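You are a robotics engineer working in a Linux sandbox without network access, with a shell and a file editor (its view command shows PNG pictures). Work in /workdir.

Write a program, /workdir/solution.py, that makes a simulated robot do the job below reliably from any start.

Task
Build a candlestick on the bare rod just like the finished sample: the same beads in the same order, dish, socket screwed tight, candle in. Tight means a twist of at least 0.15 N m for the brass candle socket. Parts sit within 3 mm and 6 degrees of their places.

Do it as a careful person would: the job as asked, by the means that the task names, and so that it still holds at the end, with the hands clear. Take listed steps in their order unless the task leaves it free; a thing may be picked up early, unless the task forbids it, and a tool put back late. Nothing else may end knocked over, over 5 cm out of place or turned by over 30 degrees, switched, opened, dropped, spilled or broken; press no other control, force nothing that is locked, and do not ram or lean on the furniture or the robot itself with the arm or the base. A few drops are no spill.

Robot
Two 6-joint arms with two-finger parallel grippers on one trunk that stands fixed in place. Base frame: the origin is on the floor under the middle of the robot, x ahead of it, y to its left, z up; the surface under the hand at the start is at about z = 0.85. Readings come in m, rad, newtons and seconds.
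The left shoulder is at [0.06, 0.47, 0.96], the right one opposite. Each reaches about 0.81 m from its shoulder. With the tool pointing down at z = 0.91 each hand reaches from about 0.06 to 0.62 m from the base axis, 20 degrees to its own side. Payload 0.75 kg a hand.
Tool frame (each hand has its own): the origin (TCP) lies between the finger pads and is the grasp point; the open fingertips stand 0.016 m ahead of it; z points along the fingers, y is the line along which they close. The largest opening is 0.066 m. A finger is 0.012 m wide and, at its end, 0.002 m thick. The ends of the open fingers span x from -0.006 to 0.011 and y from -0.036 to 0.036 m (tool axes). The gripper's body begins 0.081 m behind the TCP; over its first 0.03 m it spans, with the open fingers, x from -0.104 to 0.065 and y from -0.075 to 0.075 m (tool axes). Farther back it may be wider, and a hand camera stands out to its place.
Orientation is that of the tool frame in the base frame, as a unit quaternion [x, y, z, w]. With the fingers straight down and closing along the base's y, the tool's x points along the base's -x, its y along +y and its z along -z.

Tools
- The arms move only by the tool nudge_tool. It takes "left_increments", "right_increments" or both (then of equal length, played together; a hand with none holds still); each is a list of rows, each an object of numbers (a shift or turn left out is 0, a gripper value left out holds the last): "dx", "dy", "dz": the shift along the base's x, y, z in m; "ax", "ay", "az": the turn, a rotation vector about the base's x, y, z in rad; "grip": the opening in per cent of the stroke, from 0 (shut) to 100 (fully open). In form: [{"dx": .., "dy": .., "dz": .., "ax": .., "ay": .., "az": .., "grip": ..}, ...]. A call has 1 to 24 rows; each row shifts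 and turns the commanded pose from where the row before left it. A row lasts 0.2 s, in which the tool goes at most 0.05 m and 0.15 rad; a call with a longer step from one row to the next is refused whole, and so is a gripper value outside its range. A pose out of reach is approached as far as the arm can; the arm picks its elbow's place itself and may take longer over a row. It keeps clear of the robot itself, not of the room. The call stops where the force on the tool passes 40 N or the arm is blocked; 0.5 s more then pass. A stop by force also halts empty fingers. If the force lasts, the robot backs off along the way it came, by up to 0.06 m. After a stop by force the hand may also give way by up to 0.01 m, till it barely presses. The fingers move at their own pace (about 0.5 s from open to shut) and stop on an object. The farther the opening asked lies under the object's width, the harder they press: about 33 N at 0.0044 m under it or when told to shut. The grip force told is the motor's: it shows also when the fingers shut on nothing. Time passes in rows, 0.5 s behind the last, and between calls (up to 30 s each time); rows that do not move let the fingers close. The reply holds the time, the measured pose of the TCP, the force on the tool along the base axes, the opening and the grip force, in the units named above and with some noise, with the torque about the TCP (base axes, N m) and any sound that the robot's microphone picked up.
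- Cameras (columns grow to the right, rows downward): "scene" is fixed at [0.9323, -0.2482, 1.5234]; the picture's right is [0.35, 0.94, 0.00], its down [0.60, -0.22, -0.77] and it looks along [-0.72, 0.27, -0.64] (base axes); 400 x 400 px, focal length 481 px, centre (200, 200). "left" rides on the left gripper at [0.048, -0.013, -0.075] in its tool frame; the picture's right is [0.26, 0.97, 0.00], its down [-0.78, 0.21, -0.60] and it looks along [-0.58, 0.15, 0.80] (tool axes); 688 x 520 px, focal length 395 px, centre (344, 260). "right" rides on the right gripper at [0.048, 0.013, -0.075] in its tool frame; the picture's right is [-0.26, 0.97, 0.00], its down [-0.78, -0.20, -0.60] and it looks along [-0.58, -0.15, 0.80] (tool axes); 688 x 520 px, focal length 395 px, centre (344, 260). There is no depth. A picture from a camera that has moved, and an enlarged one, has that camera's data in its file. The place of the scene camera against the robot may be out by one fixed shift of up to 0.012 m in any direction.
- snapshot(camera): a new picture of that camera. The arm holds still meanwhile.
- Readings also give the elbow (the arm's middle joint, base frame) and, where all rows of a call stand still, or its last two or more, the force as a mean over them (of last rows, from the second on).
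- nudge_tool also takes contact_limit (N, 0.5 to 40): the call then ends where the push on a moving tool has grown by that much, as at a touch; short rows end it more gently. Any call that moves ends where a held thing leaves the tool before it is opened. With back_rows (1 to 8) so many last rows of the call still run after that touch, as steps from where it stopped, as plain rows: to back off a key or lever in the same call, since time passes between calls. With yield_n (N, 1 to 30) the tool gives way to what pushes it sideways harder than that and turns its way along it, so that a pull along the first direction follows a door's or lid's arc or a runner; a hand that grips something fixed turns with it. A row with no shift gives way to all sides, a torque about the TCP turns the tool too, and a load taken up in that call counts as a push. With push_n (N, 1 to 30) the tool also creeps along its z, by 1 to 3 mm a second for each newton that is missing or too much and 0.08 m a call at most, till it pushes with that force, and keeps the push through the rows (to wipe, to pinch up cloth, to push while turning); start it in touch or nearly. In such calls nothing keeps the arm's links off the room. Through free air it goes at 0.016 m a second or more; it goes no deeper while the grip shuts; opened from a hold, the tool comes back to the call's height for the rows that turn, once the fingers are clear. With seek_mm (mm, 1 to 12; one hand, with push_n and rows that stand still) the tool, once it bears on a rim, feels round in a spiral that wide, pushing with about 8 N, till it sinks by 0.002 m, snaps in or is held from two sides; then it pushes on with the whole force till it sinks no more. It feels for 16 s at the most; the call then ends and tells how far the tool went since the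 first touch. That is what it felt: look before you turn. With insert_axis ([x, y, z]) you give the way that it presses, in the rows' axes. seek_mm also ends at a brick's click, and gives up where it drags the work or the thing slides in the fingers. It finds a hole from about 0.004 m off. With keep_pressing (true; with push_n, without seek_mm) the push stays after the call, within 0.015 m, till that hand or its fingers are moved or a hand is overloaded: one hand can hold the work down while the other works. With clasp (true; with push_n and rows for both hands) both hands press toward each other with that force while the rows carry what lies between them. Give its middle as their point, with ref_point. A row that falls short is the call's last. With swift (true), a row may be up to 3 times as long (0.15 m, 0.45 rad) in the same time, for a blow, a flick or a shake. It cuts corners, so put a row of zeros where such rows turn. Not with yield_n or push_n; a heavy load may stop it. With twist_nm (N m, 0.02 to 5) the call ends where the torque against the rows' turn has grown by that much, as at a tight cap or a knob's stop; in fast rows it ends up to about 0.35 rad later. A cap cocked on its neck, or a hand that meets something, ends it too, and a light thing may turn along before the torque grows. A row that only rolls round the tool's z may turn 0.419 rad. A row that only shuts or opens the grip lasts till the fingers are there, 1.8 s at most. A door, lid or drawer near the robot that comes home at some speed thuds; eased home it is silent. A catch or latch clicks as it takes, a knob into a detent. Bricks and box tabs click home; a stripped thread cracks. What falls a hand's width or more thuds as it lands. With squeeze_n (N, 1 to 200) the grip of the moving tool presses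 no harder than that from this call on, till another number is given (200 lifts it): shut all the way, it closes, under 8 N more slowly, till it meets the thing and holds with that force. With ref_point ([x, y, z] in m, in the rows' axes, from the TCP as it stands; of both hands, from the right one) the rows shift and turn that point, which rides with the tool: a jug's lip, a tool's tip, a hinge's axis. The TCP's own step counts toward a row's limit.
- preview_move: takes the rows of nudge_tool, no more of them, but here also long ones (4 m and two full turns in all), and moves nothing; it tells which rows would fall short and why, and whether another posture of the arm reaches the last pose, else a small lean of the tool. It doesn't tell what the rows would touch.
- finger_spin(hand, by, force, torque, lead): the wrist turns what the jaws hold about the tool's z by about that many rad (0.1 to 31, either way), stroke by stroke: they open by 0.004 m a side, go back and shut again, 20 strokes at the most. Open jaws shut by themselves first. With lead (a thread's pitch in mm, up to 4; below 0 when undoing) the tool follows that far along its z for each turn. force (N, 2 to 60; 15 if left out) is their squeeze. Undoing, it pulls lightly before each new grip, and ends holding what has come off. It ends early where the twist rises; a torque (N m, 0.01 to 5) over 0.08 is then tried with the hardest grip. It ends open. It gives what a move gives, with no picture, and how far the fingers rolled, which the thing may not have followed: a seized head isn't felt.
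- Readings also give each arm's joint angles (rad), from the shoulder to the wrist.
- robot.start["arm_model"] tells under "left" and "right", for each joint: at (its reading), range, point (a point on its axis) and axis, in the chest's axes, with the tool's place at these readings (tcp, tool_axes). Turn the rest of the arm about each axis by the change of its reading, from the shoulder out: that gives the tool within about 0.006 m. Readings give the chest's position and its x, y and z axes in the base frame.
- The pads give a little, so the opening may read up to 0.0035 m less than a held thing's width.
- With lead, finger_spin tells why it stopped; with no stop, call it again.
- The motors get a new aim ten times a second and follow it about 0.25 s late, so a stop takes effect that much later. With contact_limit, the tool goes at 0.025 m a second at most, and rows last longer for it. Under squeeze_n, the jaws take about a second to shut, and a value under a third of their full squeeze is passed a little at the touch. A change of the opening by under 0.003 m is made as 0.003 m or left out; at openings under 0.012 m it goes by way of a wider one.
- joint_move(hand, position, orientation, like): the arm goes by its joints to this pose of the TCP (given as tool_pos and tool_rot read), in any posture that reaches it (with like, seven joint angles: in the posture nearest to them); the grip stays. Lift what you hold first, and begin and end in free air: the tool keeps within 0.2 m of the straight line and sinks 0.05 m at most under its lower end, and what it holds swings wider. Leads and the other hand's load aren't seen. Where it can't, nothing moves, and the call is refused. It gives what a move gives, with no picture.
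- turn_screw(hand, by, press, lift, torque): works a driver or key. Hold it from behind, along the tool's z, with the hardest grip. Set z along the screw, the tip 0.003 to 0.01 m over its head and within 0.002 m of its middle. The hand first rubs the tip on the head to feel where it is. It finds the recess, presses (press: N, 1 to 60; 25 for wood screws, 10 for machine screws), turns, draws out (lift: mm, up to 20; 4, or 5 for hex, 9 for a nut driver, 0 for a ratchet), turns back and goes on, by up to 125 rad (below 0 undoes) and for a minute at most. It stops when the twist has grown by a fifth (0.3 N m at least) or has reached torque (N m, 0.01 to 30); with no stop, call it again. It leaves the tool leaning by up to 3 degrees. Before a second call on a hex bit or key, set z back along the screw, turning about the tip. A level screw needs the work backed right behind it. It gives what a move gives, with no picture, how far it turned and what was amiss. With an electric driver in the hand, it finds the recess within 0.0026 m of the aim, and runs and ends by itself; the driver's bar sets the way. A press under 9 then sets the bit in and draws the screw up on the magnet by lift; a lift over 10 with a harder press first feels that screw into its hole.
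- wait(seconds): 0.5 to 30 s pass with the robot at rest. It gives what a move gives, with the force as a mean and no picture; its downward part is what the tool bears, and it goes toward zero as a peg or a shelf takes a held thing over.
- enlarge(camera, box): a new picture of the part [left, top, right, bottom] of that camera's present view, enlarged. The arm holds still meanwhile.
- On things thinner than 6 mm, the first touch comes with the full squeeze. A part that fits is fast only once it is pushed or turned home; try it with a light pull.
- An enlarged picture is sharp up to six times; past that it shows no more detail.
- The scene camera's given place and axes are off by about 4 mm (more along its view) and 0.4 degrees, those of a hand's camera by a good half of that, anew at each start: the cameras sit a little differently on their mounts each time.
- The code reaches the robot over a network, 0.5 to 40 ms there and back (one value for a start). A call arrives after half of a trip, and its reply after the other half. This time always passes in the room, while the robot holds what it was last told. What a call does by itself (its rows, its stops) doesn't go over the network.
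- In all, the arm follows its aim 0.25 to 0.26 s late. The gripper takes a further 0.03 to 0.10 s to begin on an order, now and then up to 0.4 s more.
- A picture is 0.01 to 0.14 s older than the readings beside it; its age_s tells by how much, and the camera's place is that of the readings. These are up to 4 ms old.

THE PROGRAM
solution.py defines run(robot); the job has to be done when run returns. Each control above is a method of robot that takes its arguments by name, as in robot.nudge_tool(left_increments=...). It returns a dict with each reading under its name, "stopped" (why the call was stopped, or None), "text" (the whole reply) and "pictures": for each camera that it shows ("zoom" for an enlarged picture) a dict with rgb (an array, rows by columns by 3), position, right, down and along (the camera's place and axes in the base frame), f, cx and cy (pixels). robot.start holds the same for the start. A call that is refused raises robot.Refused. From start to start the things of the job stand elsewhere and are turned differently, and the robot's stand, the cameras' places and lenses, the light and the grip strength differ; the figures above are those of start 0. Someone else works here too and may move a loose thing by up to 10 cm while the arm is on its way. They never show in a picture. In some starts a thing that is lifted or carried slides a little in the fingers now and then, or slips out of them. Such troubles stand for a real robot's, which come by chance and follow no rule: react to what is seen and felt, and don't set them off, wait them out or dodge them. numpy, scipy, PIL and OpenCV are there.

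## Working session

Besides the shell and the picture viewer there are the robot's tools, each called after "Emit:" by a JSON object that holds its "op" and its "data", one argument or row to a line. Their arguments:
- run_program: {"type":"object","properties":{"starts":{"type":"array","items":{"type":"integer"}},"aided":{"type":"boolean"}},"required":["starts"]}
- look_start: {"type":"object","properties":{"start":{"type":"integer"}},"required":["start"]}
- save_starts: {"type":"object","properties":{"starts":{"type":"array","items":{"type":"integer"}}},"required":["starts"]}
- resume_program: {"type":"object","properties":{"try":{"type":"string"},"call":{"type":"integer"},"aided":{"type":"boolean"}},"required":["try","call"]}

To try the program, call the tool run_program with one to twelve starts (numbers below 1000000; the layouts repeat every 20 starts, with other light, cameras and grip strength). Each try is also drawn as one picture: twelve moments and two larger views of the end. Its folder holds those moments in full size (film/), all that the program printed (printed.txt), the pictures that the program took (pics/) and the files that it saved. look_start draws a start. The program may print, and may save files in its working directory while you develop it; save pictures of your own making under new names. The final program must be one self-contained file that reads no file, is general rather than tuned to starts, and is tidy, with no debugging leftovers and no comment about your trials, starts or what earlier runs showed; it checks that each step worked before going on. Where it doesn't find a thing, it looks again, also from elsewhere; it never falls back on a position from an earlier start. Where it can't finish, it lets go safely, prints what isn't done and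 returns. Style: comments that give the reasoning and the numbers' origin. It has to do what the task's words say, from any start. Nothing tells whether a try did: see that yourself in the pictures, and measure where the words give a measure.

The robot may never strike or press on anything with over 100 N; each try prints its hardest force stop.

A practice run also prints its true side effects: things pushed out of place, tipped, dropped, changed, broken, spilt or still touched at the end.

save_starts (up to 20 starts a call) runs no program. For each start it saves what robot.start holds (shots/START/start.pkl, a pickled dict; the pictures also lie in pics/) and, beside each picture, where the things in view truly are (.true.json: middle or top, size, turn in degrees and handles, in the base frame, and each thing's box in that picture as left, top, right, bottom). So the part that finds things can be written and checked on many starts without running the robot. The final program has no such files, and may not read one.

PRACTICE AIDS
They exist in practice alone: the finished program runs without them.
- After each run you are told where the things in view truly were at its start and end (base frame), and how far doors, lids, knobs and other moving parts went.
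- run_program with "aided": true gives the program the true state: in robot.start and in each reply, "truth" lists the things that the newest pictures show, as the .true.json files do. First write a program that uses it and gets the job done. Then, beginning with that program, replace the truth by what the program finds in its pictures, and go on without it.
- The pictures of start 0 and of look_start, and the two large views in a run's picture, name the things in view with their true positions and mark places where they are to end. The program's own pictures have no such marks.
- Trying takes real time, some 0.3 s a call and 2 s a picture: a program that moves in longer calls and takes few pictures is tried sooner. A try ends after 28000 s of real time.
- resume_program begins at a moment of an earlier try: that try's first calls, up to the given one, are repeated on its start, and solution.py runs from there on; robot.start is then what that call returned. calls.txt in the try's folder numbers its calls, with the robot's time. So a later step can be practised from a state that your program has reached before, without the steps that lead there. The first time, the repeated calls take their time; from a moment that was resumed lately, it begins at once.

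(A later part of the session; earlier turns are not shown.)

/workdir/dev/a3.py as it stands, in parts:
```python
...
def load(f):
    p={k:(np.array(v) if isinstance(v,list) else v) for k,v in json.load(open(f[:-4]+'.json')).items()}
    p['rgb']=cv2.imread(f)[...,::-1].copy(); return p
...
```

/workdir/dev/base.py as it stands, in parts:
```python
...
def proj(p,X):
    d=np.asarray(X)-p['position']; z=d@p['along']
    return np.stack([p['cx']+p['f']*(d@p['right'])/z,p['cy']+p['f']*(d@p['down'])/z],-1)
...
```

View /workdir/dev/m.png

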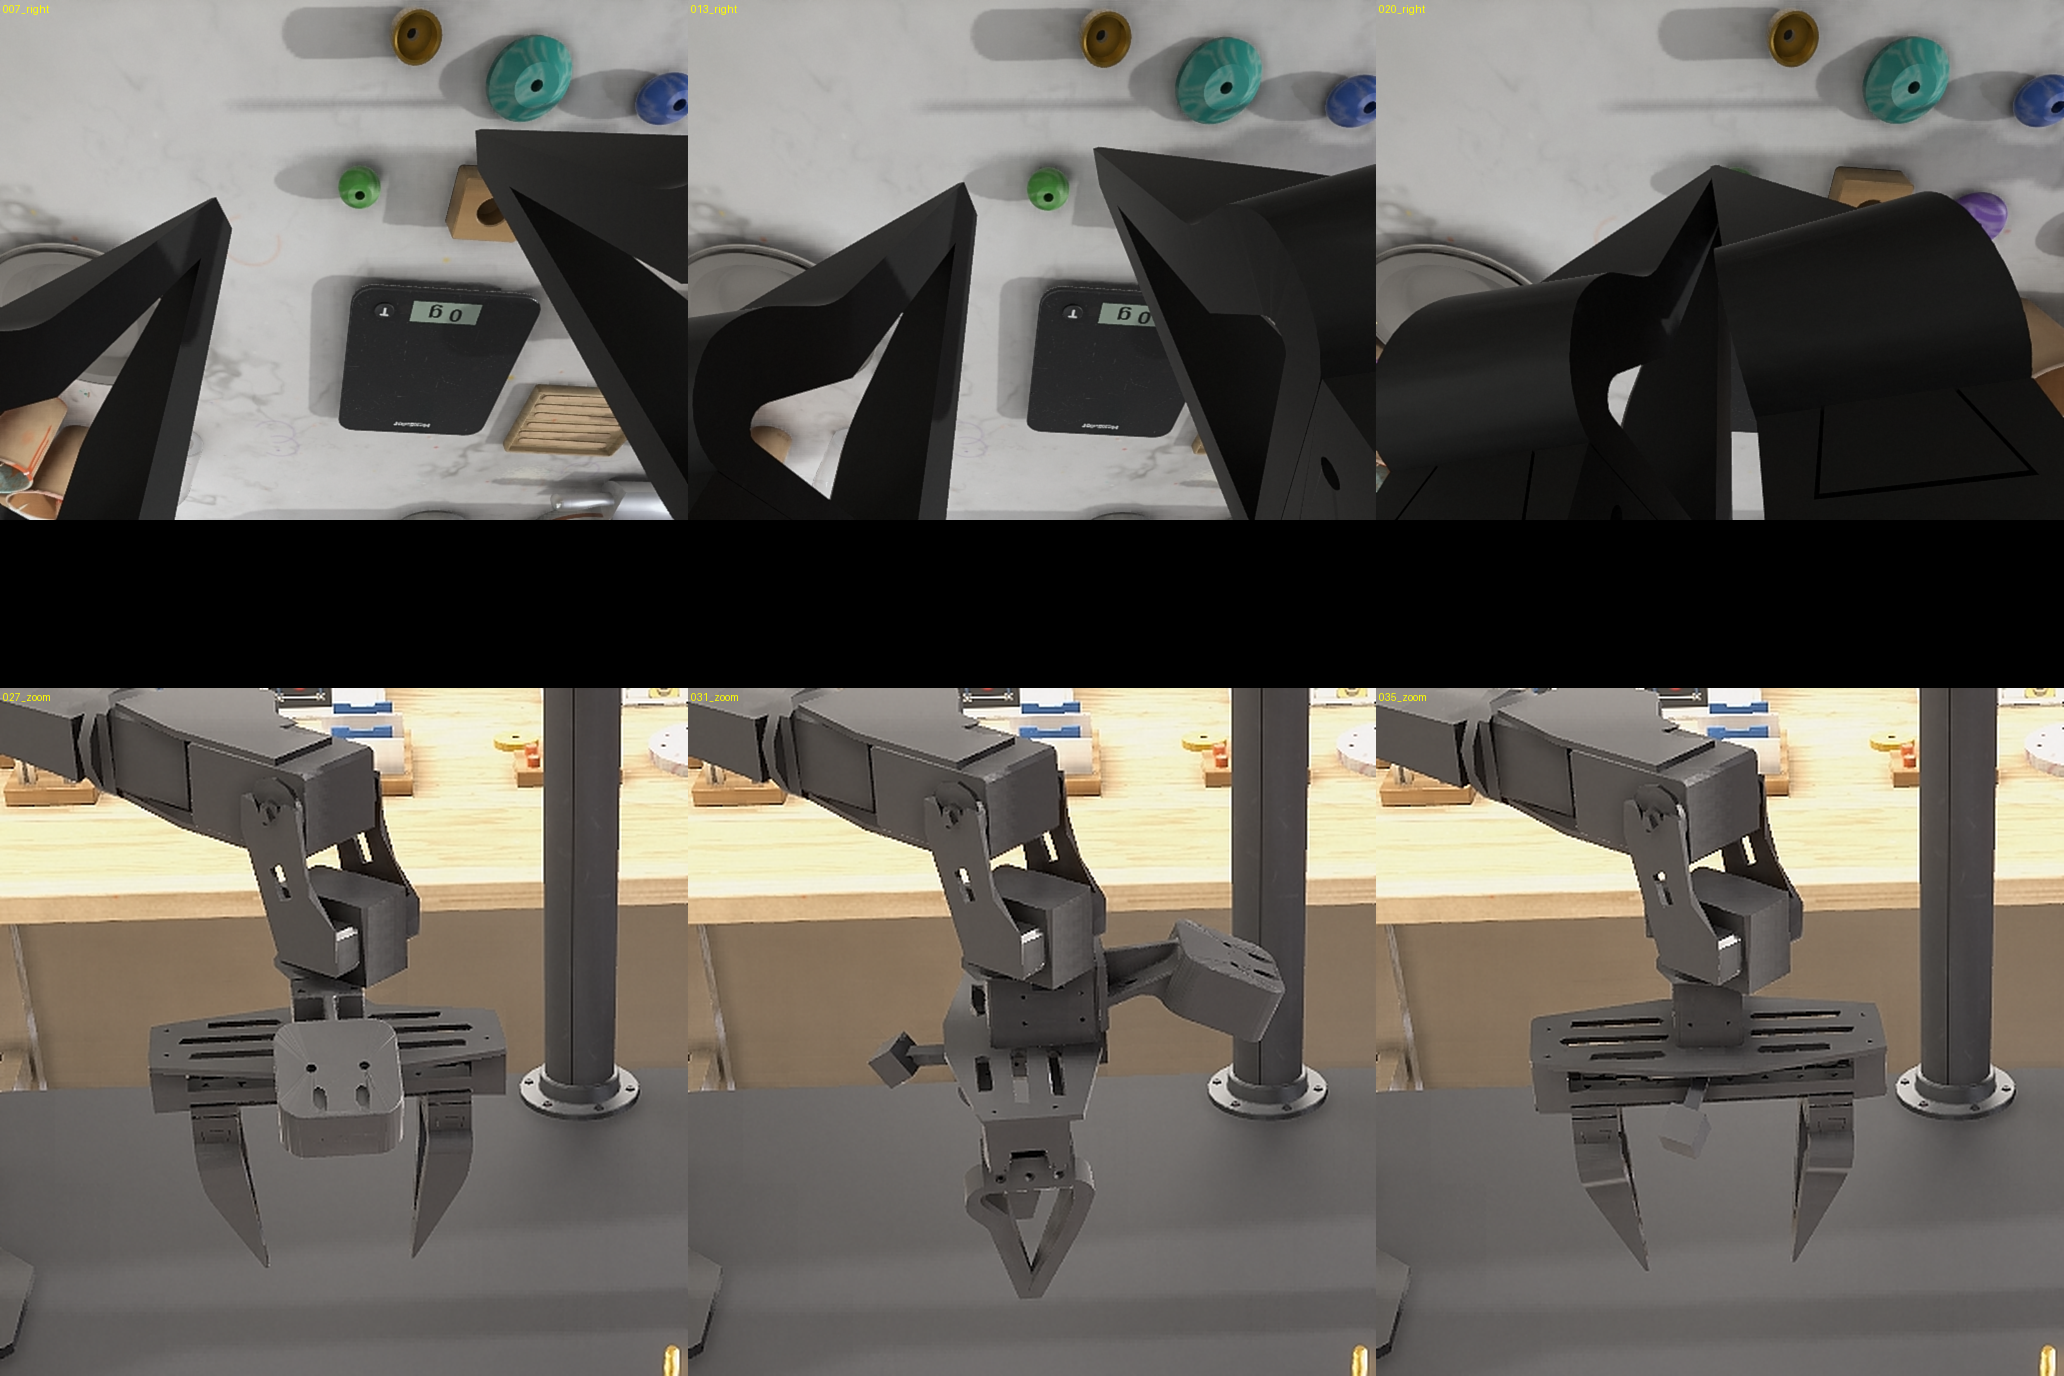

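```bash
cd /workdir; cat > dev/a4.py <<'E'
import sys; sys.path.insert(0,'dev')
from base import *
np.set_printoptions(precision=1,suppress=True,linewidth=250)
tiles=[]
for s in range(20):
    d=pickle.load(open(f'shots/{s}/start.pkl','rb')); o=f'{s:2d}'
    for h in ('left','right'):
        p=d['pictures'][h]; R=Rot.from_quat(d[h+'_tool_rot']).as_matrix()
        o+=' %s f%.0f pos %s along %s'%(h[0],p['f'],(p['position']-d[h+'_tool_pos'])@R*1e3,p['along']@R*100)
        if h=='right':
            T=np.array([[x,y,0.016] for y in(-.033,.033) for x in(-.006,.006)])
            u=proj(p,T@R.T+d[h+'_tool_pos'])
            im=p['rgb'].copy()
            for a in u: cv2.circle(im,tuple((a*16-8).astype(int)),24,(255,0,0),-1,cv2.LINE_AA,4)
            if s<12: tiles.append(cv2.resize(np.hstack([im[175:255,180:260],im[105:185,440:520]]),None,fx=2,fy=2))
    if s<8: print(o)
cv2.imwrite('dev/m.png',np.vstack([np.hstack(tiles[i:i+4]) for i in(0,4,8)])[...,::-1])
E
python3 dev/a4.py
```

```text
 0 l f395 pos [ 46.3 -12.9 -75. ] along [-57.6  15.2  80.3] r f395 pos [ 48.6  12.6 -74.7] along [-57.6 -15.3  80.3]
 1 l f395 pos [ 47.3 -13.2 -74.8] along [-57.7  15.3  80.2] r f395 pos [ 48.2  13.  -75.1] along [-57.7 -15.2  80.2]
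 2 l f395 pos [ 46.3 -12.5 -74.7] along [-57.6  15.6  80.3] r f395 pos [ 48.2  12.1 -74.9] along [-57.7 -15.2  80.3]
 3 l f395 pos [ 47.9 -11.  -74.7] along [-57.8  15.3  80.1] r f395 pos [ 47.4  11.8 -74.8] along [-57.8 -15.2  80.2]
 4 l f395 pos [ 47.8 -12.  -74.9] along [-57.6  15.1  80.4] r f395 pos [ 47.   12.5 -74.9] along [-57.6 -15.3  80.3]
 5 l f395 pos [ 48.8 -12.5 -74.8] along [-57.8  15.4  80.2] r f395 pos [ 46.8  13.1 -74.8] along [-57.7 -15.4  80.2]
 6 l f395 pos [ 47.2 -13.5 -75.2] along [-57.5  15.5  80.3] r f395 pos [ 48.3  13.2 -74.8] along [-57.7 -15.2  80.3]
 7 l f395 pos [ 49.2 -12.4 -74.6] along [-57.8  15.6  80.1] r f395 pos [ 47.   12.6 -75. ] along [-57.7 -15.1  80.3]
```

View /workdir/dev/m.png

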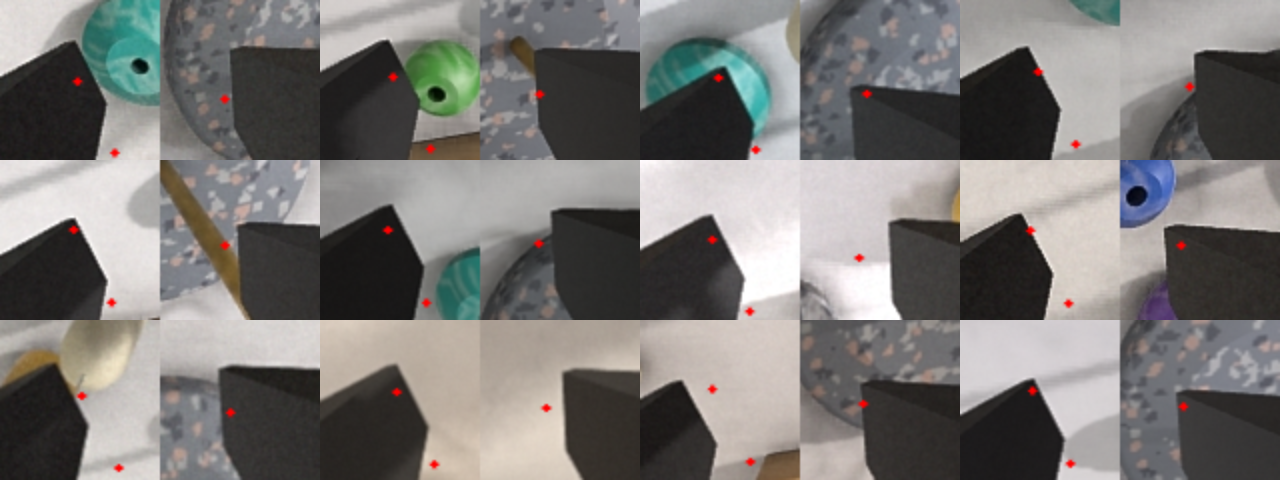

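```bash
mkdir -p /workdir/src; cd /workdir; cat > src/p1_parts.py <<'E'
import itertools

import cv2
import numpy as np
from scipy.optimize import least_squares
from scipy.spatial.transform import Rotation

MM = 0.001
UP = np.array([0.0, 0.0, 1.0])
TABLE = 0.85                    # the surface's height, from the robot's description
HANDS = ("left", "right")


# ----------------------------------------------------------------------------------------
# The parts: all are solids of revolution. Sizes in mm, measured in close-up pictures.
# ----------------------------------------------------------------------------------------

class Shape:
    """A convex solid of revolution whose origin is the middle of its axis."""

    def __init__(self, profile, rings=(), grip=None):
        profile = np.array(profile, float) * MM
        self.height = profile[:, 1].max()
        self.radius = profile[:, 0].max()
        self.profile = profile - [0, self.height / 2]
        # Sharp circles inside the outline: (radius, height, face they lie on, is a hole).
        self.rings = [(r * MM, z * MM - self.height / 2, face, hole) for r, z, face, hole in rings]
        # Height over its bottom at which the fingers take it.
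        self.grip = self.height / 2 if grip is None else grip * MM


def rounded(radius, height, bulge, reach=90.0):
    """Profile whose side is an elliptic arc that stands out by `bulge`."""
    a = np.radians(np.linspace(-reach, reach, 17))
    return np.c_[radius - bulge * (1 - np.cos(a)), height / 2 * (1 + np.sin(a) / np.sin(a[-1]))]


def bead(profile, grip=None):
    top = max(z for _, z in profile)
    return Shape(profile, [(3.6, top, 1, True), (3.6, 0, -1, True)], grip)


BALL = bead(rounded(15.5, 26, 15.5, 60))
RING = bead(rounded(24.5, 15, 7.5))
SHAPES = {
    "teal": bead([(25, 0), (25, 8), (12.5, 20)], grip=4.5),
    "yellow": BALL, "green": BALL, "blue": BALL,
    "purple": RING, "red": RING,
    "pink": bead([(17, 0), (17, 21)]),
    "black": bead([(22, 0), (23.5, 1.5), (23.5, 10.5), (22, 12)]),
    "orange": bead([(12, 0), (22, 6), (22, 14), (12, 20)]),
    "dish": Shape([(27, 0), (28, 1), (28, 9.4)], [(3.6, 3, 1, False), (25, 9.4, 1, False)]),
    "socket": Shape([(9, 0), (14, 7), (14, 30)], grip=20),
    "candle": Shape([(9.5, 0), (10.5, 1), (10.5, 62), (8, 71), (3, 75)], grip=50),
    "foot": Shape([(50, 0), (52, 2), (52, 14), (48, 19), (30, 22)]),
    "rod": Shape([(3, 0), (3, 155), (2, 156)]),
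    "cup": Shape([(25, 0), (37, 83)]),
    "block": Shape([(28, 0), (28, 24)]),
}
BEADS = ("teal", "yellow", "green", "blue", "purple", "red", "pink", "black", "orange")

# Colour of each kind once the table is balanced to white: ranges of hue (degrees),
# saturation and brightness, as they appear in sun and shade.
COLOURS = {
    "teal": ((160, 190), (0.22, 1), (0.12, 2)),
    "yellow": ((37, 56), (0.42, 1), (0.45, 2)),
    "green": ((90, 135), (0.2, 1), (0.12, 2)),
    "blue": ((212, 238), (0.28, 1), (0.15, 2)),
    "purple": ((248, 285), (0.18, 1), (0.15, 2)),
    "red": ((-6, 8), (0.35, 1), (0.25, 2)),
    "pink": ((-38, -11), (0.18, 1), (0.3, 2)),
    "orange": ((10, 23.5), (0.45, 1), (0.45, 2)),
    "black": (None, (0, 0.14), (0.1, 0.52)),
    "dish": ((185, 250), (0.04, 0.2), (0.2, 0.9)),
    "foot": ((185, 250), (0.04, 0.2), (0.25, 0.85)),
    "socket": ((30, 50), (0.55, 1), (0.12, 1.3)),
    "rod": ((30, 52), (0.5, 1), (0.15, 1.3)),
    "candle": ((33, 62), (0.09, 0.33), (0.45, 2)),
    "cup": ((22, 34), (0.3, 0.8), (0.15, 0.95)),
    "block": ((28, 38), (0.33, 0.55), (0.35, 1.0)),
}


def unit(v):
    v = np.asarray(v, float)
    return v / np.maximum(np.linalg.norm(v, axis=-1, keepdims=True), 1e-12)


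def turn(rotvec):
    return Rotation.from_rotvec(rotvec).as_matrix()


def rotvec(R):
    return Rotation.from_matrix(R).as_rotvec()


def across(axis):
    """Two unit vectors at right angles to the axis and to each other."""
    e = unit(np.cross(axis, [1, 0, 0] if abs(axis[0]) < 0.9 else [0, 1, 0]))
    return e, np.cross(axis, e)


def angle(a, b):
    return float(np.arccos(np.clip(unit(a) @ unit(b), -1, 1)))


def flat(v):
    """Length of a vector's horizontal part."""
    return float(np.hypot(v[0], v[1]))


E
cat > src/p2_vision.py <<'E'
# ----------------------------------------------------------------------------------------
# Seeing: colour tells what a thing is, its outline fitted to the edges tells where it is.
# ----------------------------------------------------------------------------------------

def white_of(rgb):
    """The table's colour in a picture: the brightest fifth of its unsaturated pixels."""
    rgb = rgb.astype(np.float32)
    low, high = rgb.min(2), rgb.max(2)
    plain = (high - low < 0.2 * high) & (high < 253)
    return np.median(rgb[plain & (low >= np.percentile(low[plain], 80))], axis=0)


def within(x, low, high, soft):
    """1 inside a range, falling to 0 over `soft` across each of its ends."""
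    return np.clip(np.minimum(x - low, high - x) / soft + 0.5, 0, 1)


def pick(image, pixels):
    """An image's values at fractional pixels (an array of n x m x 2)."""
    pixels = np.asarray(pixels, np.float32)
    return cv2.remap(image, pixels[..., 0], pixels[..., 1], cv2.INTER_LINEAR,
                     borderMode=cv2.BORDER_CONSTANT, borderValue=0)


class View:
    """A picture with its camera; R has the picture's right, down and along as columns."""

    def __init__(self, picture, white, t, R):
        self.t, self.R, self.f = t, R, picture["f"]
        self.centre = np.array([picture["cx"], picture["cy"]]) - 0.5
        self.rgb = cv2.GaussianBlur(picture["rgb"].astype(np.float32) / white, (0, 0), 0.7)
        self.size = np.array(self.rgb.shape[1::-1])
        self.hsv = cv2.cvtColor(self.rgb, cv2.COLOR_RGB2HSV)
        # Edges are sought in brightness and two colour differences. Colour weighs more,
        # since shadows make edges in brightness alone.
        self.tone = cv2.transform(self.rgb, np.float32([[.33, .33, .33], [1.3, -1.3, 0], [0, 1.3, -1.3]]))
        self.free = np.ones(self.rgb.shape[:2], np.float32)     # 0 where the view is blocked
        self.likeness = {}

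    def project(self, points):
        local = (np.asarray(points) - self.t) @ self.R
        return self.centre + self.f * local[..., :2] / np.maximum(local[..., 2:], 0.003)

    def depth(self, point):
        return (point - self.t) @ self.R[:, 2]

    def ray(self, pixel):
        return unit(self.R @ np.r_[(np.asarray(pixel) - self.centre) / self.f, 1])

    def shows(self, point, margin=0.0):
        u = self.project(point)
        return self.depth(point) > 0.02 and bool(np.all((u > margin) & (u < self.size - margin)))

    def block(self, points, margin=0):
        """Marks the convex body spanned by these points as standing in the way."""
        hull = cv2.convexHull(np.clip(self.project(points), -9000, 9000).astype(np.int32))
        cv2.fillConvexPoly(self.free, hull, 0)
        if margin:
            cv2.polylines(self.free, [hull], True, 0, int(2 * margin) + 1)

    def like(self, kind):
        """How well each pixel's colour suits a kind of thing, from 0 to 1."""
        if kind not in self.likeness:
            hue, sat, val = COLOURS[kind]
            h, s, v = cv2.split(self.hsv)
            p = within(s, sat[0] or -1, sat[1] + (sat[1] == 1), 0.02 + 0.15 * sat[0])
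            p *= within(v, *val, 0.08)
            if hue:
                off = (h - np.mean(hue) + 180) % 360 - 180
                p *= within(np.abs(off), -99, np.ptp(hue) / 2, 2 + 0.1 * np.ptp(hue))
            self.likeness[kind] = p.astype(np.float32)
        return self.likeness[kind]


def circles(profile, centre, axis, count=72):
    """Points on the circles (radius, height) around an axis: circles x count x 3."""
    e, g = across(axis)
    a = np.linspace(0, 2 * np.pi, count, endpoint=False)[:, None]
    profile = np.asarray(profile)
    return centre + profile[:, 1, None, None] * axis + profile[:, 0, None, None] * (np.cos(a) * e + np.sin(a) * g)


def border(view, points, count):
    """Evenly spaced points on the outline of a convex body, and its normals in the picture."""
    u = view.project(points)
    order = cv2.convexHull(u.astype(np.float32), returnPoints=False)[:, 0]
    order = np.r_[order, order[0]]
    sides = np.diff(u[order], axis=0)
    length = np.r_[0, np.cumsum(np.linalg.norm(sides, axis=1))]
    at = (np.arange(count) + 0.5) / count * length[-1]
    i = np.searchsorted(length, at) - 1
    part = ((at - length[i]) / (length[i + 1] - length[i]))[:, None]
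    return points[order[i]] * (1 - part) + points[order[i + 1]] * part, unit(sides[i][:, ::-1] * [1, -1])


OUTLINE, HOLE, CREASE = 0, 1, 2


def model_edges(view, shape, centre, axis, inner):
    """Where a shape should show edges: points in space, normals in the picture, sorts."""
    parts = [border(view, circles(shape.profile, centre, axis).reshape(-1, 3), 110) + (OUTLINE,)]
    for r, z, face, hole in shape.rings if inner else ():
        # A circle that is seen from under 9 degrees is too flat to be told from its face.
        if face * unit(view.t - centre - z * axis) @ axis > 0.15:
            ring = circles([(r, z)], centre, axis)[0]
            parts.append(border(view, ring, 24 if r < 0.005 else 40) + (HOLE if hole else CREASE,))
    return (np.vstack([p[0] for p in parts]), np.vstack([p[1] for p in parts]),
            np.concatenate([np.full(len(p[0]), p[2]) for p in parts]))


def find_edges(view, like, pixels, normals, sorts, reach):
    """For each model point: the offset to the best edge along its normal, and its merit."""
    step = max(0.7, reach / 16)
    n = int(np.ceil(reach / step)) + 5
    t = np.arange(-n, n + 1) * step
    line = pixels[:, None] + t[:, None] * normals[:, None]
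    side = normals[:, None, ::-1] * [1.2, -1.2] * step
    tone = (pick(view.tone, line - side) + pick(view.tone, line) + pick(view.tone, line + side)) / 3
    slope = np.gradient(tone, axis=1)
    rise = np.linalg.norm(slope, axis=2) / (0.25 + np.minimum(tone[..., 0], 0.6))
    colour, free = pick(like, line), pick(view.free, line)
    k = np.arange(5, 2 * n - 4)
    inside = (colour[:, k - 3] + colour[:, k - 4] + colour[:, k - 5]) / 3
    outside = (colour[:, k + 3] + colour[:, k + 4] + colour[:, k + 5]) / 3
    suits = np.select([sorts[:, None] == OUTLINE, sorts[:, None] == HOLE],
                      [(0.15 + 0.85 * inside) * (1 - 0.75 * outside),
                       (slope[:, k, 0] > 0) * within(tone[:, k - 3, 0], -1, 0.3, 0.25)], 0.6)
    peak = (rise[:, k] >= rise[:, k - 1]) & (rise[:, k] > rise[:, k + 1])
    clear = np.minimum(free[:, k - 3], free[:, k + 3]) > 0.99
    merit = rise[:, k] ** 2 / (rise[:, k] ** 2 + 0.03 ** 2) * rise[:, k] ** 0.25 * 1.5 * suits * peak * clear
    best = np.argmax(merit * np.exp(-1.5 * (t[k] / reach) ** 2), axis=1)
    rows = np.arange(len(best))
    a, b, c = (rise[rows, k[best] + d] for d in (-1, 0, 1))
    offset = t[k[best]] + step * np.clip(0.5 * (a - c) / np.minimum(a - 2 * b + c, -1e-9), -0.5, 0.5)
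    return offset, np.minimum(merit[rows, best], 1), clear[:, len(k) // 2]


def edge_slopes(view, points, normals, pivot):
    """How far each edge moves along its normal (px) as the body shifts and turns."""
    local = (points - view.t) @ view.R
    pull = np.c_[normals, -np.sum(normals * local[:, :2], 1) / local[:, 2]] * view.f / local[:, 2:]
    pull = pull @ view.R.T
    return np.c_[pull, np.cross(points - pivot, pull)]


class Fit:
    """A thing's pose as fitted in one view, and how well the picture bears it out."""

    def __init__(self, centre, axis, information, support, seen, hole):
        self.centre, self.axis = centre, axis
        self.information = information      # 6 x 6, of shift and turn, from the edges alone
        self.support = support              # share of the visible outline that has its edge
        self.seen = seen                    # share of the outline that isn't hidden
        self.hole = hole                    # share of the hole's rim that has its edge


def fit_edges(view, like, edges_at, centre, axis, spread, reach):
    """Moves a model till its edges lie on the picture's, in ever narrower searches.

    `spread` is how far the first guess may be off (3 shifts, 3 turns), `reach` the first
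    search's width in pixels.
    """
    prior = np.diag(1 / np.asarray(spread, float) ** 2)
    moved = np.zeros(6)
    reaches = [r for r in reach * 0.6 ** np.arange(12) if r > 3.5]
    for reach in reaches[:1] + reaches + [3.5, 3, 3]:
        points, normals, sorts = edges_at(centre, axis, reach)
        offset, merit, seen = find_edges(view, like, view.project(points), normals, sorts, reach)
        slopes = edge_slopes(view, points, normals, centre)
        change = np.zeros(6)
        for width in np.array([1, 0.5, 0.3, 0.22, 0.22]) * reach:
            # Neighbouring points err together, so each counts as good to 2 px at best.
            weight = merit / (1 + ((offset - slopes @ change) / width) ** 2) ** 2 / max(2, reach / 3) ** 2
            information = slopes.T @ (slopes * weight[:, None])
            change = np.linalg.solve(information + prior, slopes.T @ (weight * offset) - prior @ moved)
        moved += change
        centre, axis = centre + change[:3], turn(change[3:]) @ axis
    hit = (np.abs(offset - slopes @ change) < 1.6) & (merit > 0.04)
    outline, hole = seen & (sorts == OUTLINE), seen & (sorts == HOLE)
    return Fit(centre, axis, information, np.sum(hit & outline) / max(outline.sum(), 8),
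               outline.sum() / np.sum(sorts == OUTLINE), np.sum(hit & hole) / max(hole.sum(), 8))


def fit_part(view, kind, centre, axis=UP, shift=0.01, lean=0.002, reach=0.006):
    """Fits a part near a guessed pose; `shift`, `lean` and `reach` tell how far off that may be."""
    shape = SHAPES[kind]
    scale = view.f / max(view.depth(centre), 0.03)

    def edges_at(c, a, width):
        return model_edges(view, shape, c, a, inner=width < 0.004 * scale or width < 4)

    spread = np.r_[np.broadcast_to(shift, 3), [lean] * 3]
    return fit_edges(view, view.like(kind), edges_at, centre, axis, spread, reach * scale)


E
cat > dev/dv.py <<'E'
import sys,glob,json,pickle,os
import numpy as np,cv2
np.set_printoptions(precision=1,suppress=True,linewidth=220)
for _f in sorted(glob.glob('/workdir/src/p*.py')): exec(compile(open(_f).read(),_f,'exec'))
def load(f):
    p={k:(np.array(v) if isinstance(v,list) else v) for k,v in json.load(open(f[:-4]+'.json')).items()}
    p['rgb']=cv2.imread(f)[...,::-1].copy(); return p
def nview(p,white):
    R=Rotation.from_matrix(np.c_[p['right'],p['down'],p['along']]).as_matrix()
    v=View(p,white,np.array(p['position']),R); v.img=p['rgb'].copy(); return v
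def draw(v,kind,c,a,col=(255,0,0),img=None):
    X,N,S=model_edges(v,SHAPES[kind] if isinstance(kind,str) else kind,c,a,True)
    for u in v.project(X): cv2.circle(v.img if img is None else img,tuple(np.clip(u*16,-1e6,1e6).astype(int)),14,col,-1,cv2.LINE_AA,4)
def sheet(ims,cols,w,name='/workdir/dev/m.png',labels=None):
    ims=[cv2.resize(i,(w,int(i.shape[0]*w/i.shape[1])),interpolation=cv2.INTER_AREA if i.shape[1]>w else cv2.INTER_CUBIC) for i in ims]
    h=max(i.shape[0] for i in ims); m=np.zeros((h*((len(ims)+cols-1)//cols),w*cols,3),np.uint8)
    for k,i in enumerate(ims):
        if labels: cv2.putText(i,str(labels[k]),(3,13),0,0.45,(0,0,0),3); cv2.putText(i,str(labels[k]),(3,13),0,0.45,(255,255,0),1)
        m[h*(k//cols):h*(k//cols)+i.shape[0],w*(k%cols):w*(k%cols+1)]=i
    cv2.imwrite(name,m[...,::-1])
KEY={'teal':'teal','yellow':'yellow','green':'green','blue':'blue ball','purple':'purple','red':'red ring','pink':'pink','black':'black disc','orange':'orange','dish':'drip dish','socket':'socket','candle':'cream candle','foot':'candlestick foot','sample':'sample','block':'candle block'}
def truth_of(things):
    T={}
    for t in things:
        for k,n in KEY.items():
            if n in t['name'] and 'centre' in t: T[k]=np.array(t['centre'])
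    return T
def shot_truth(s):
    th=[]
    for c in('scene','left','right'): th+=json.load(open(f'/workdir/shots/{s%20}/pics/000_{c}.true.json'))['things']
    return truth_of(th)
E
cat > dev/a5.py <<'E'
exec(open('/workdir/dev/dv.py').read())
R='runs/006_start0/pics/'
wl=white_of(load(R+'000_left.png')['rgb']);wr=white_of(load(R+'000_right.png')['rgb'])
# (picture, kind, pixel in the 640-wide sheet, width in px there)
jobs=[('006','candle',(330,205),125,21),('012','dish',(340,132),340,56),('012','socket',(320,225),163,28),('017','orange',(332,160),268,44),('017','green',(302,298),187,31),('017','dish',(277,405),345,56),
('022','purple',(338,100),292,49),('022','pink',(317,210),205,34),('022','black',(295,308),288,47),('028','yellow',(320,183),187,31),('028','purple',(293,308),295,49),('028','teal',(350,45),305,50),
('037','socket',(303,200),215,28),('051','teal',(275,160),450,50),('058','purple',(283,155),445,49),('065','black',(280,165),415,47),('072','dish',(337,267),160,56)]
V={};F=[]
for n,k,u,w,d in jobs:
    if n not in V: V[n]=nview(load(R+n+'_zoom.png'),wl if int(n)<30 else wr)
    v=V[n]; u=np.array(u)*688/640; r=v.ray(u); c=v.t+r*(v.f*d*MM/(w*688/640))/(r@v.R[:,2])
    f=fit_part(v,k,c,shift=0.01,lean=0.1,reach=0.003); draw(v,k,f.centre,f.axis); F.append((n,k,f))
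    print(n,k,f.centre*1e3,f.axis*57.3,'sup %.2f seen %.2f hole %.2f'%(f.support,f.seen,f.hole))
pickle.dump([(n,k,f.centre,f.axis) for n,k,f in F],open('dev/fits.pkl','wb'))
sheet([v.img for v in V.values()],4,500)
E
python3 dev/a5.py
```

```text
006 candle [ 406.1  256.  1072.6] [-0.2  0.1 57.3] sup 0.85 seen 0.89 hole 0.00
012 dish [ 405.4  255.8 1017.9] [ 1.  -0.9 57.3] sup 0.68 seen 1.00 hole 0.00
012 socket [ 408.7  254.  1032.7] [ 0.3 -0.3 57.3] sup 0.63 seen 1.00 hole 0.00
017 orange [406.5 254.1 977.4] [ 0.1 -0.2 57.3] sup 0.78 seen 1.00 hole 0.00
017 green [ 404.5  255.3 1000.7] [ 1.  -0.7 57.3] sup 0.95 seen 1.00 hole 0.00
017 dish [ 407.   253.3 1018.6] [-0.1 -0.3 57.3] sup 0.77 seen 1.00 hole 0.00
022 purple [403.8 254.9 927. ] [-0.  -0.1 57.3] sup 0.72 seen 1.00 hole 0.00
022 pink [421.5 247.2 944.5] [-0.1 -0.7 57.3] sup 0.69 seen 1.00 hole 0.00
022 black [404.8 254.4 962.5] [-1.4  0.9 57.3] sup 0.75 seen 1.00 hole 0.00
028 yellow [402.7 255.2 906.5] [-0.4  0.4 57.3] sup 0.95 seen 1.00 hole 0.00
028 purple [404.2 254.3 927.1] [ 0.5 -0.1 57.3] sup 0.85 seen 1.00 hole 0.00
028 teal [402.8 255.  883.9] [-7.   3.9 56.7] sup 0.63 seen 0.55 hole 0.62
037 socket [ 373.9 -308.8  858. ] [ 0.9  1.2 57.3] sup 0.68 seen 1.00 hole 0.00
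051 teal [ 350.4 -190.4  855.2] [-1.4  1.6 57.3] sup 0.96 seen 0.67 hole 0.75
058 purple [456.7 -57.5 851.5] [-0.1  2.6 57.2] sup 0.98 seen 0.75 hole 0.88
065 black [275.5 -93.1 849.6] [-1.1  2.1 57.3] sup 0.89 seen 0.76 hole 1.00
072 dish [439.6 128.4 841.6] [-0.8  3.5 57.2] sup 0.78 seen 1.00 hole 0.00
```

View /workdir/dev/m.png

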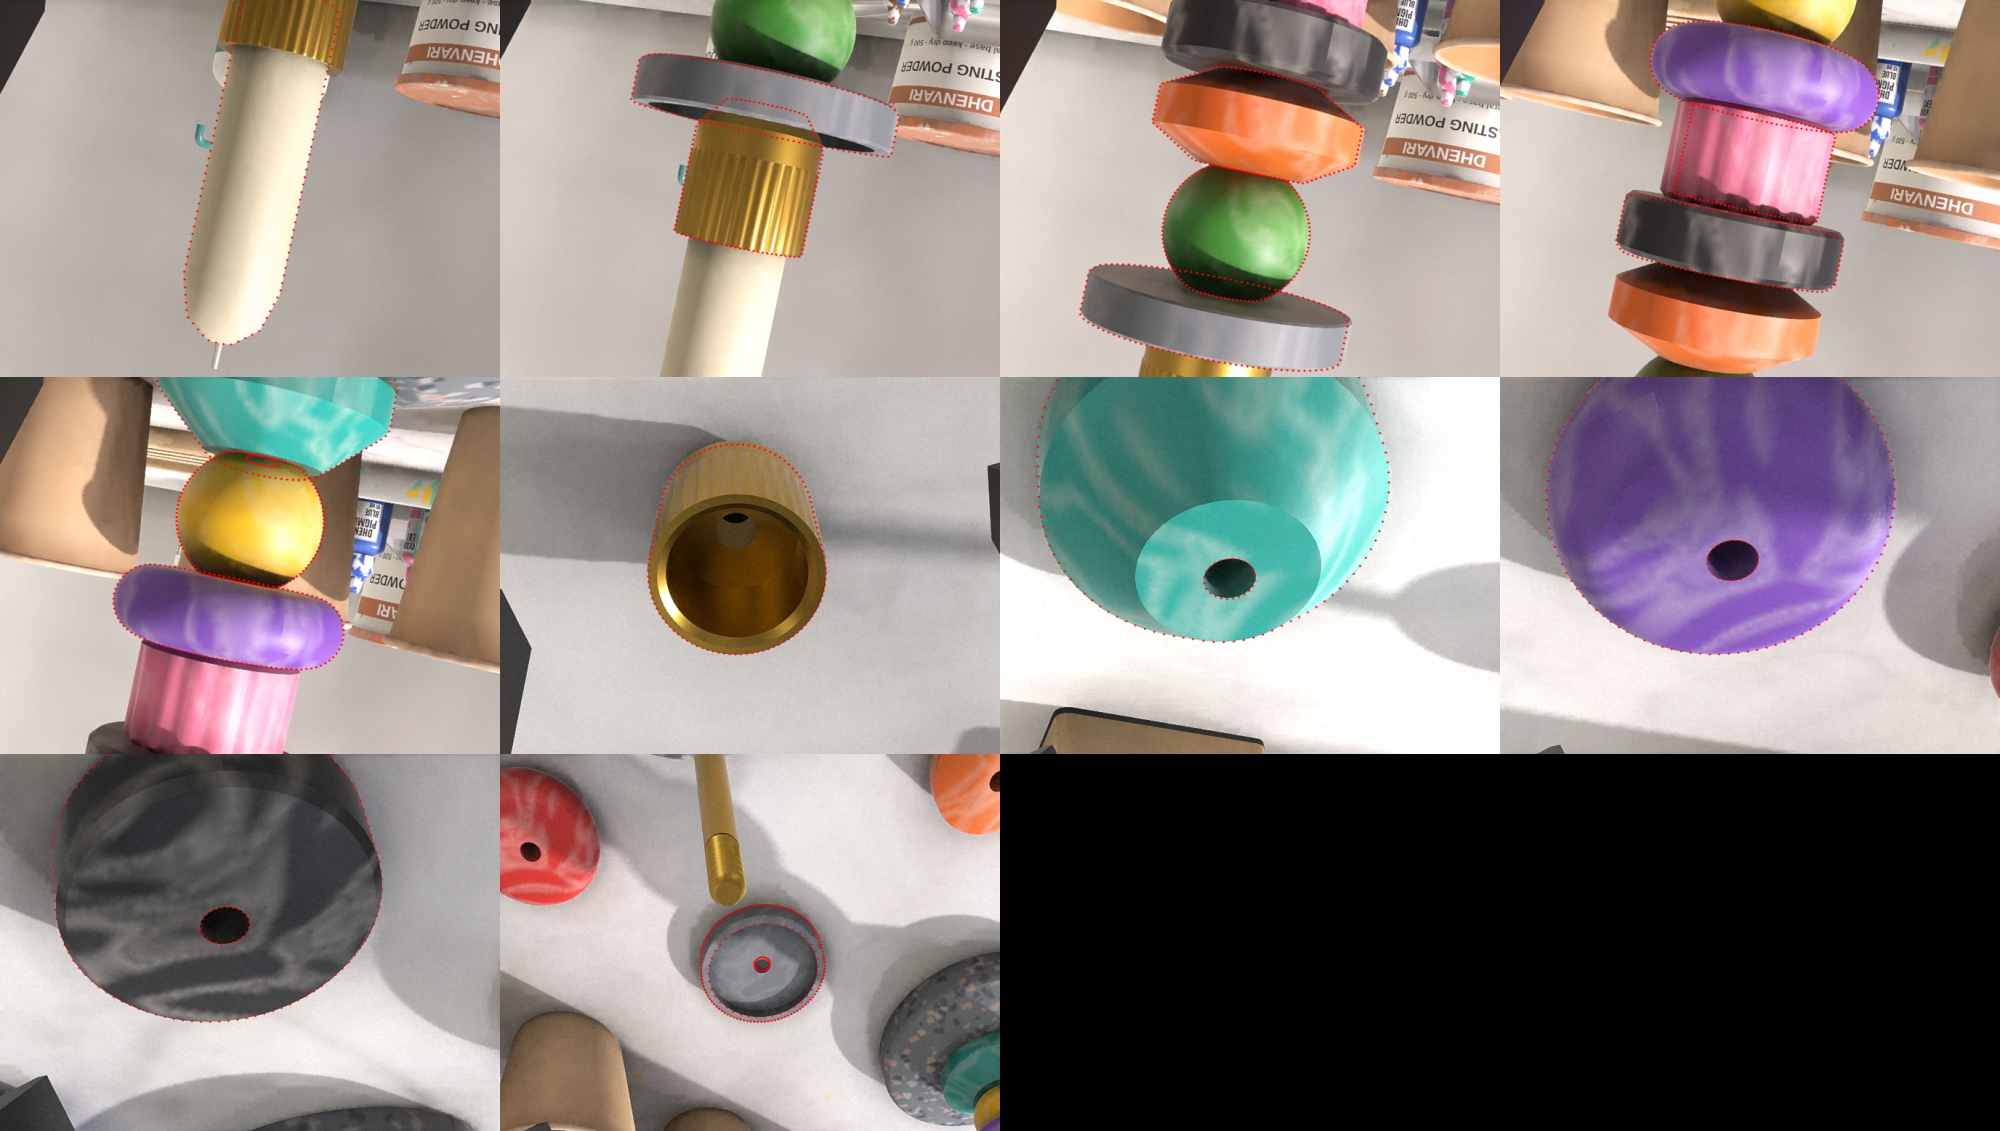

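```bash
cd /workdir; cat > dev/a6.py <<'E'
exec(open('/workdir/dev/dv.py').read())
np.set_printoptions(precision=2)
for run in ('006_start0','007_start5','005_start0'):
    L=pickle.load(open(f'runs/{run}/log.pkl','rb')); n=0
    for d in L['log']:
        if 'state' in d:
            h=list(d['pics'])[0]; p=d['pics'][h]; s=d['state']; R=Rotation.from_quat(s[h+'_tool_rot']).as_matrix()
            n+=1
            if n%3==1: print(run,h,(p['position']-s[h+'_tool_pos'])@R*1e3,p['along']@R*100,p['right']@R*100)
A={'left':[],'right':[]}
for s in range(20):
    d=pickle.load(open(f'shots/{s}/start.pkl','rb'))
    for h in A:
        p=d['pictures'][h]; R=Rotation.from_quat(d[h+'_tool_rot']).as_matrix()
        A[h].append(np.r_[(p['position']-d[h+'_tool_pos'])@R*1e3,rotvec(R.T@np.c_[p['right'],p['down'],p['along']])*1e3])
for h in A: print(h,np.mean(A[h],0),np.std(A[h],0))
E
python3 dev/a6.py
```

```text
006_start0 left [ 46.69 -12.54 -73.83] [-57.69  15.32  80.23] [25.64 96.66 -0.01]
006_start0 left [ 47.08 -12.52 -73.7 ] [-57.68  15.27  80.25] [25.69 96.65  0.08]
006_start0 left [ 46.93 -12.52 -74.05] [-57.65  15.27  80.26] [25.65 96.66  0.02]
006_start0 left [ 47.04 -12.59 -73.81] [-57.58  15.41  80.29] [25.77 96.62 -0.06]
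006_start0 right [ 48.31  13.34 -75.22] [-57.67 -15.26  80.26] [-25.58  96.68   0.01]
006_start0 right [ 48.35  13.31 -75.37] [-57.67 -15.15  80.27] [-25.54  96.68  -0.12]
007_start5 right [ 46.8   12.38 -74.87] [-57.64 -15.19  80.29] [-25.68  96.65  -0.15]
007_start5 right [ 46.8   12.31 -74.8 ] [-57.75 -15.11  80.23] [-25.61  96.66  -0.23]
005_start0 right [ 48.23  13.11 -75.41] [-57.66 -15.35  80.25] [-25.7   96.64   0.03]
005_start0 right [ 47.97  13.46 -75.14] [-57.54 -15.37  80.33] [-25.68  96.65   0.1 ]
005_start0 right [ 47.93  13.23 -75.25] [-57.51 -15.24  80.38] [-25.48  96.7    0.1 ]
005_start0 right [ 48.06  13.28 -75.44] [-57.63 -15.27  80.28] [-25.52  96.69   0.07]
005_start0 right [ 48.08  13.32 -75.19] [-57.73 -15.25  80.21] [-25.62  96.67  -0.06]
005_start0 right [ 48.07  13.11 -75.27] [-57.6  -15.33  80.29] [-25.63  96.66   0.06]
005_start0 right [ 48.12  13.14 -75.52] [-57.68 -15.23  80.25] [-25.56  96.69  -0.02]
005_start0 right [ 48.11  13.01 -75.47] [-57.6  -15.01  80.36] [-25.43  96.71  -0.15]
left [  47.68  -12.42  -74.87 -544.17 -418.32 1263.7 ] [0.94 0.84 0.17 1.91 1.31 0.95]
right [  47.65   12.55  -74.93 -448.45 -582.89 1758.5 ] [0.59 0.53 0.11 1.06 1.25 1.07]
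```

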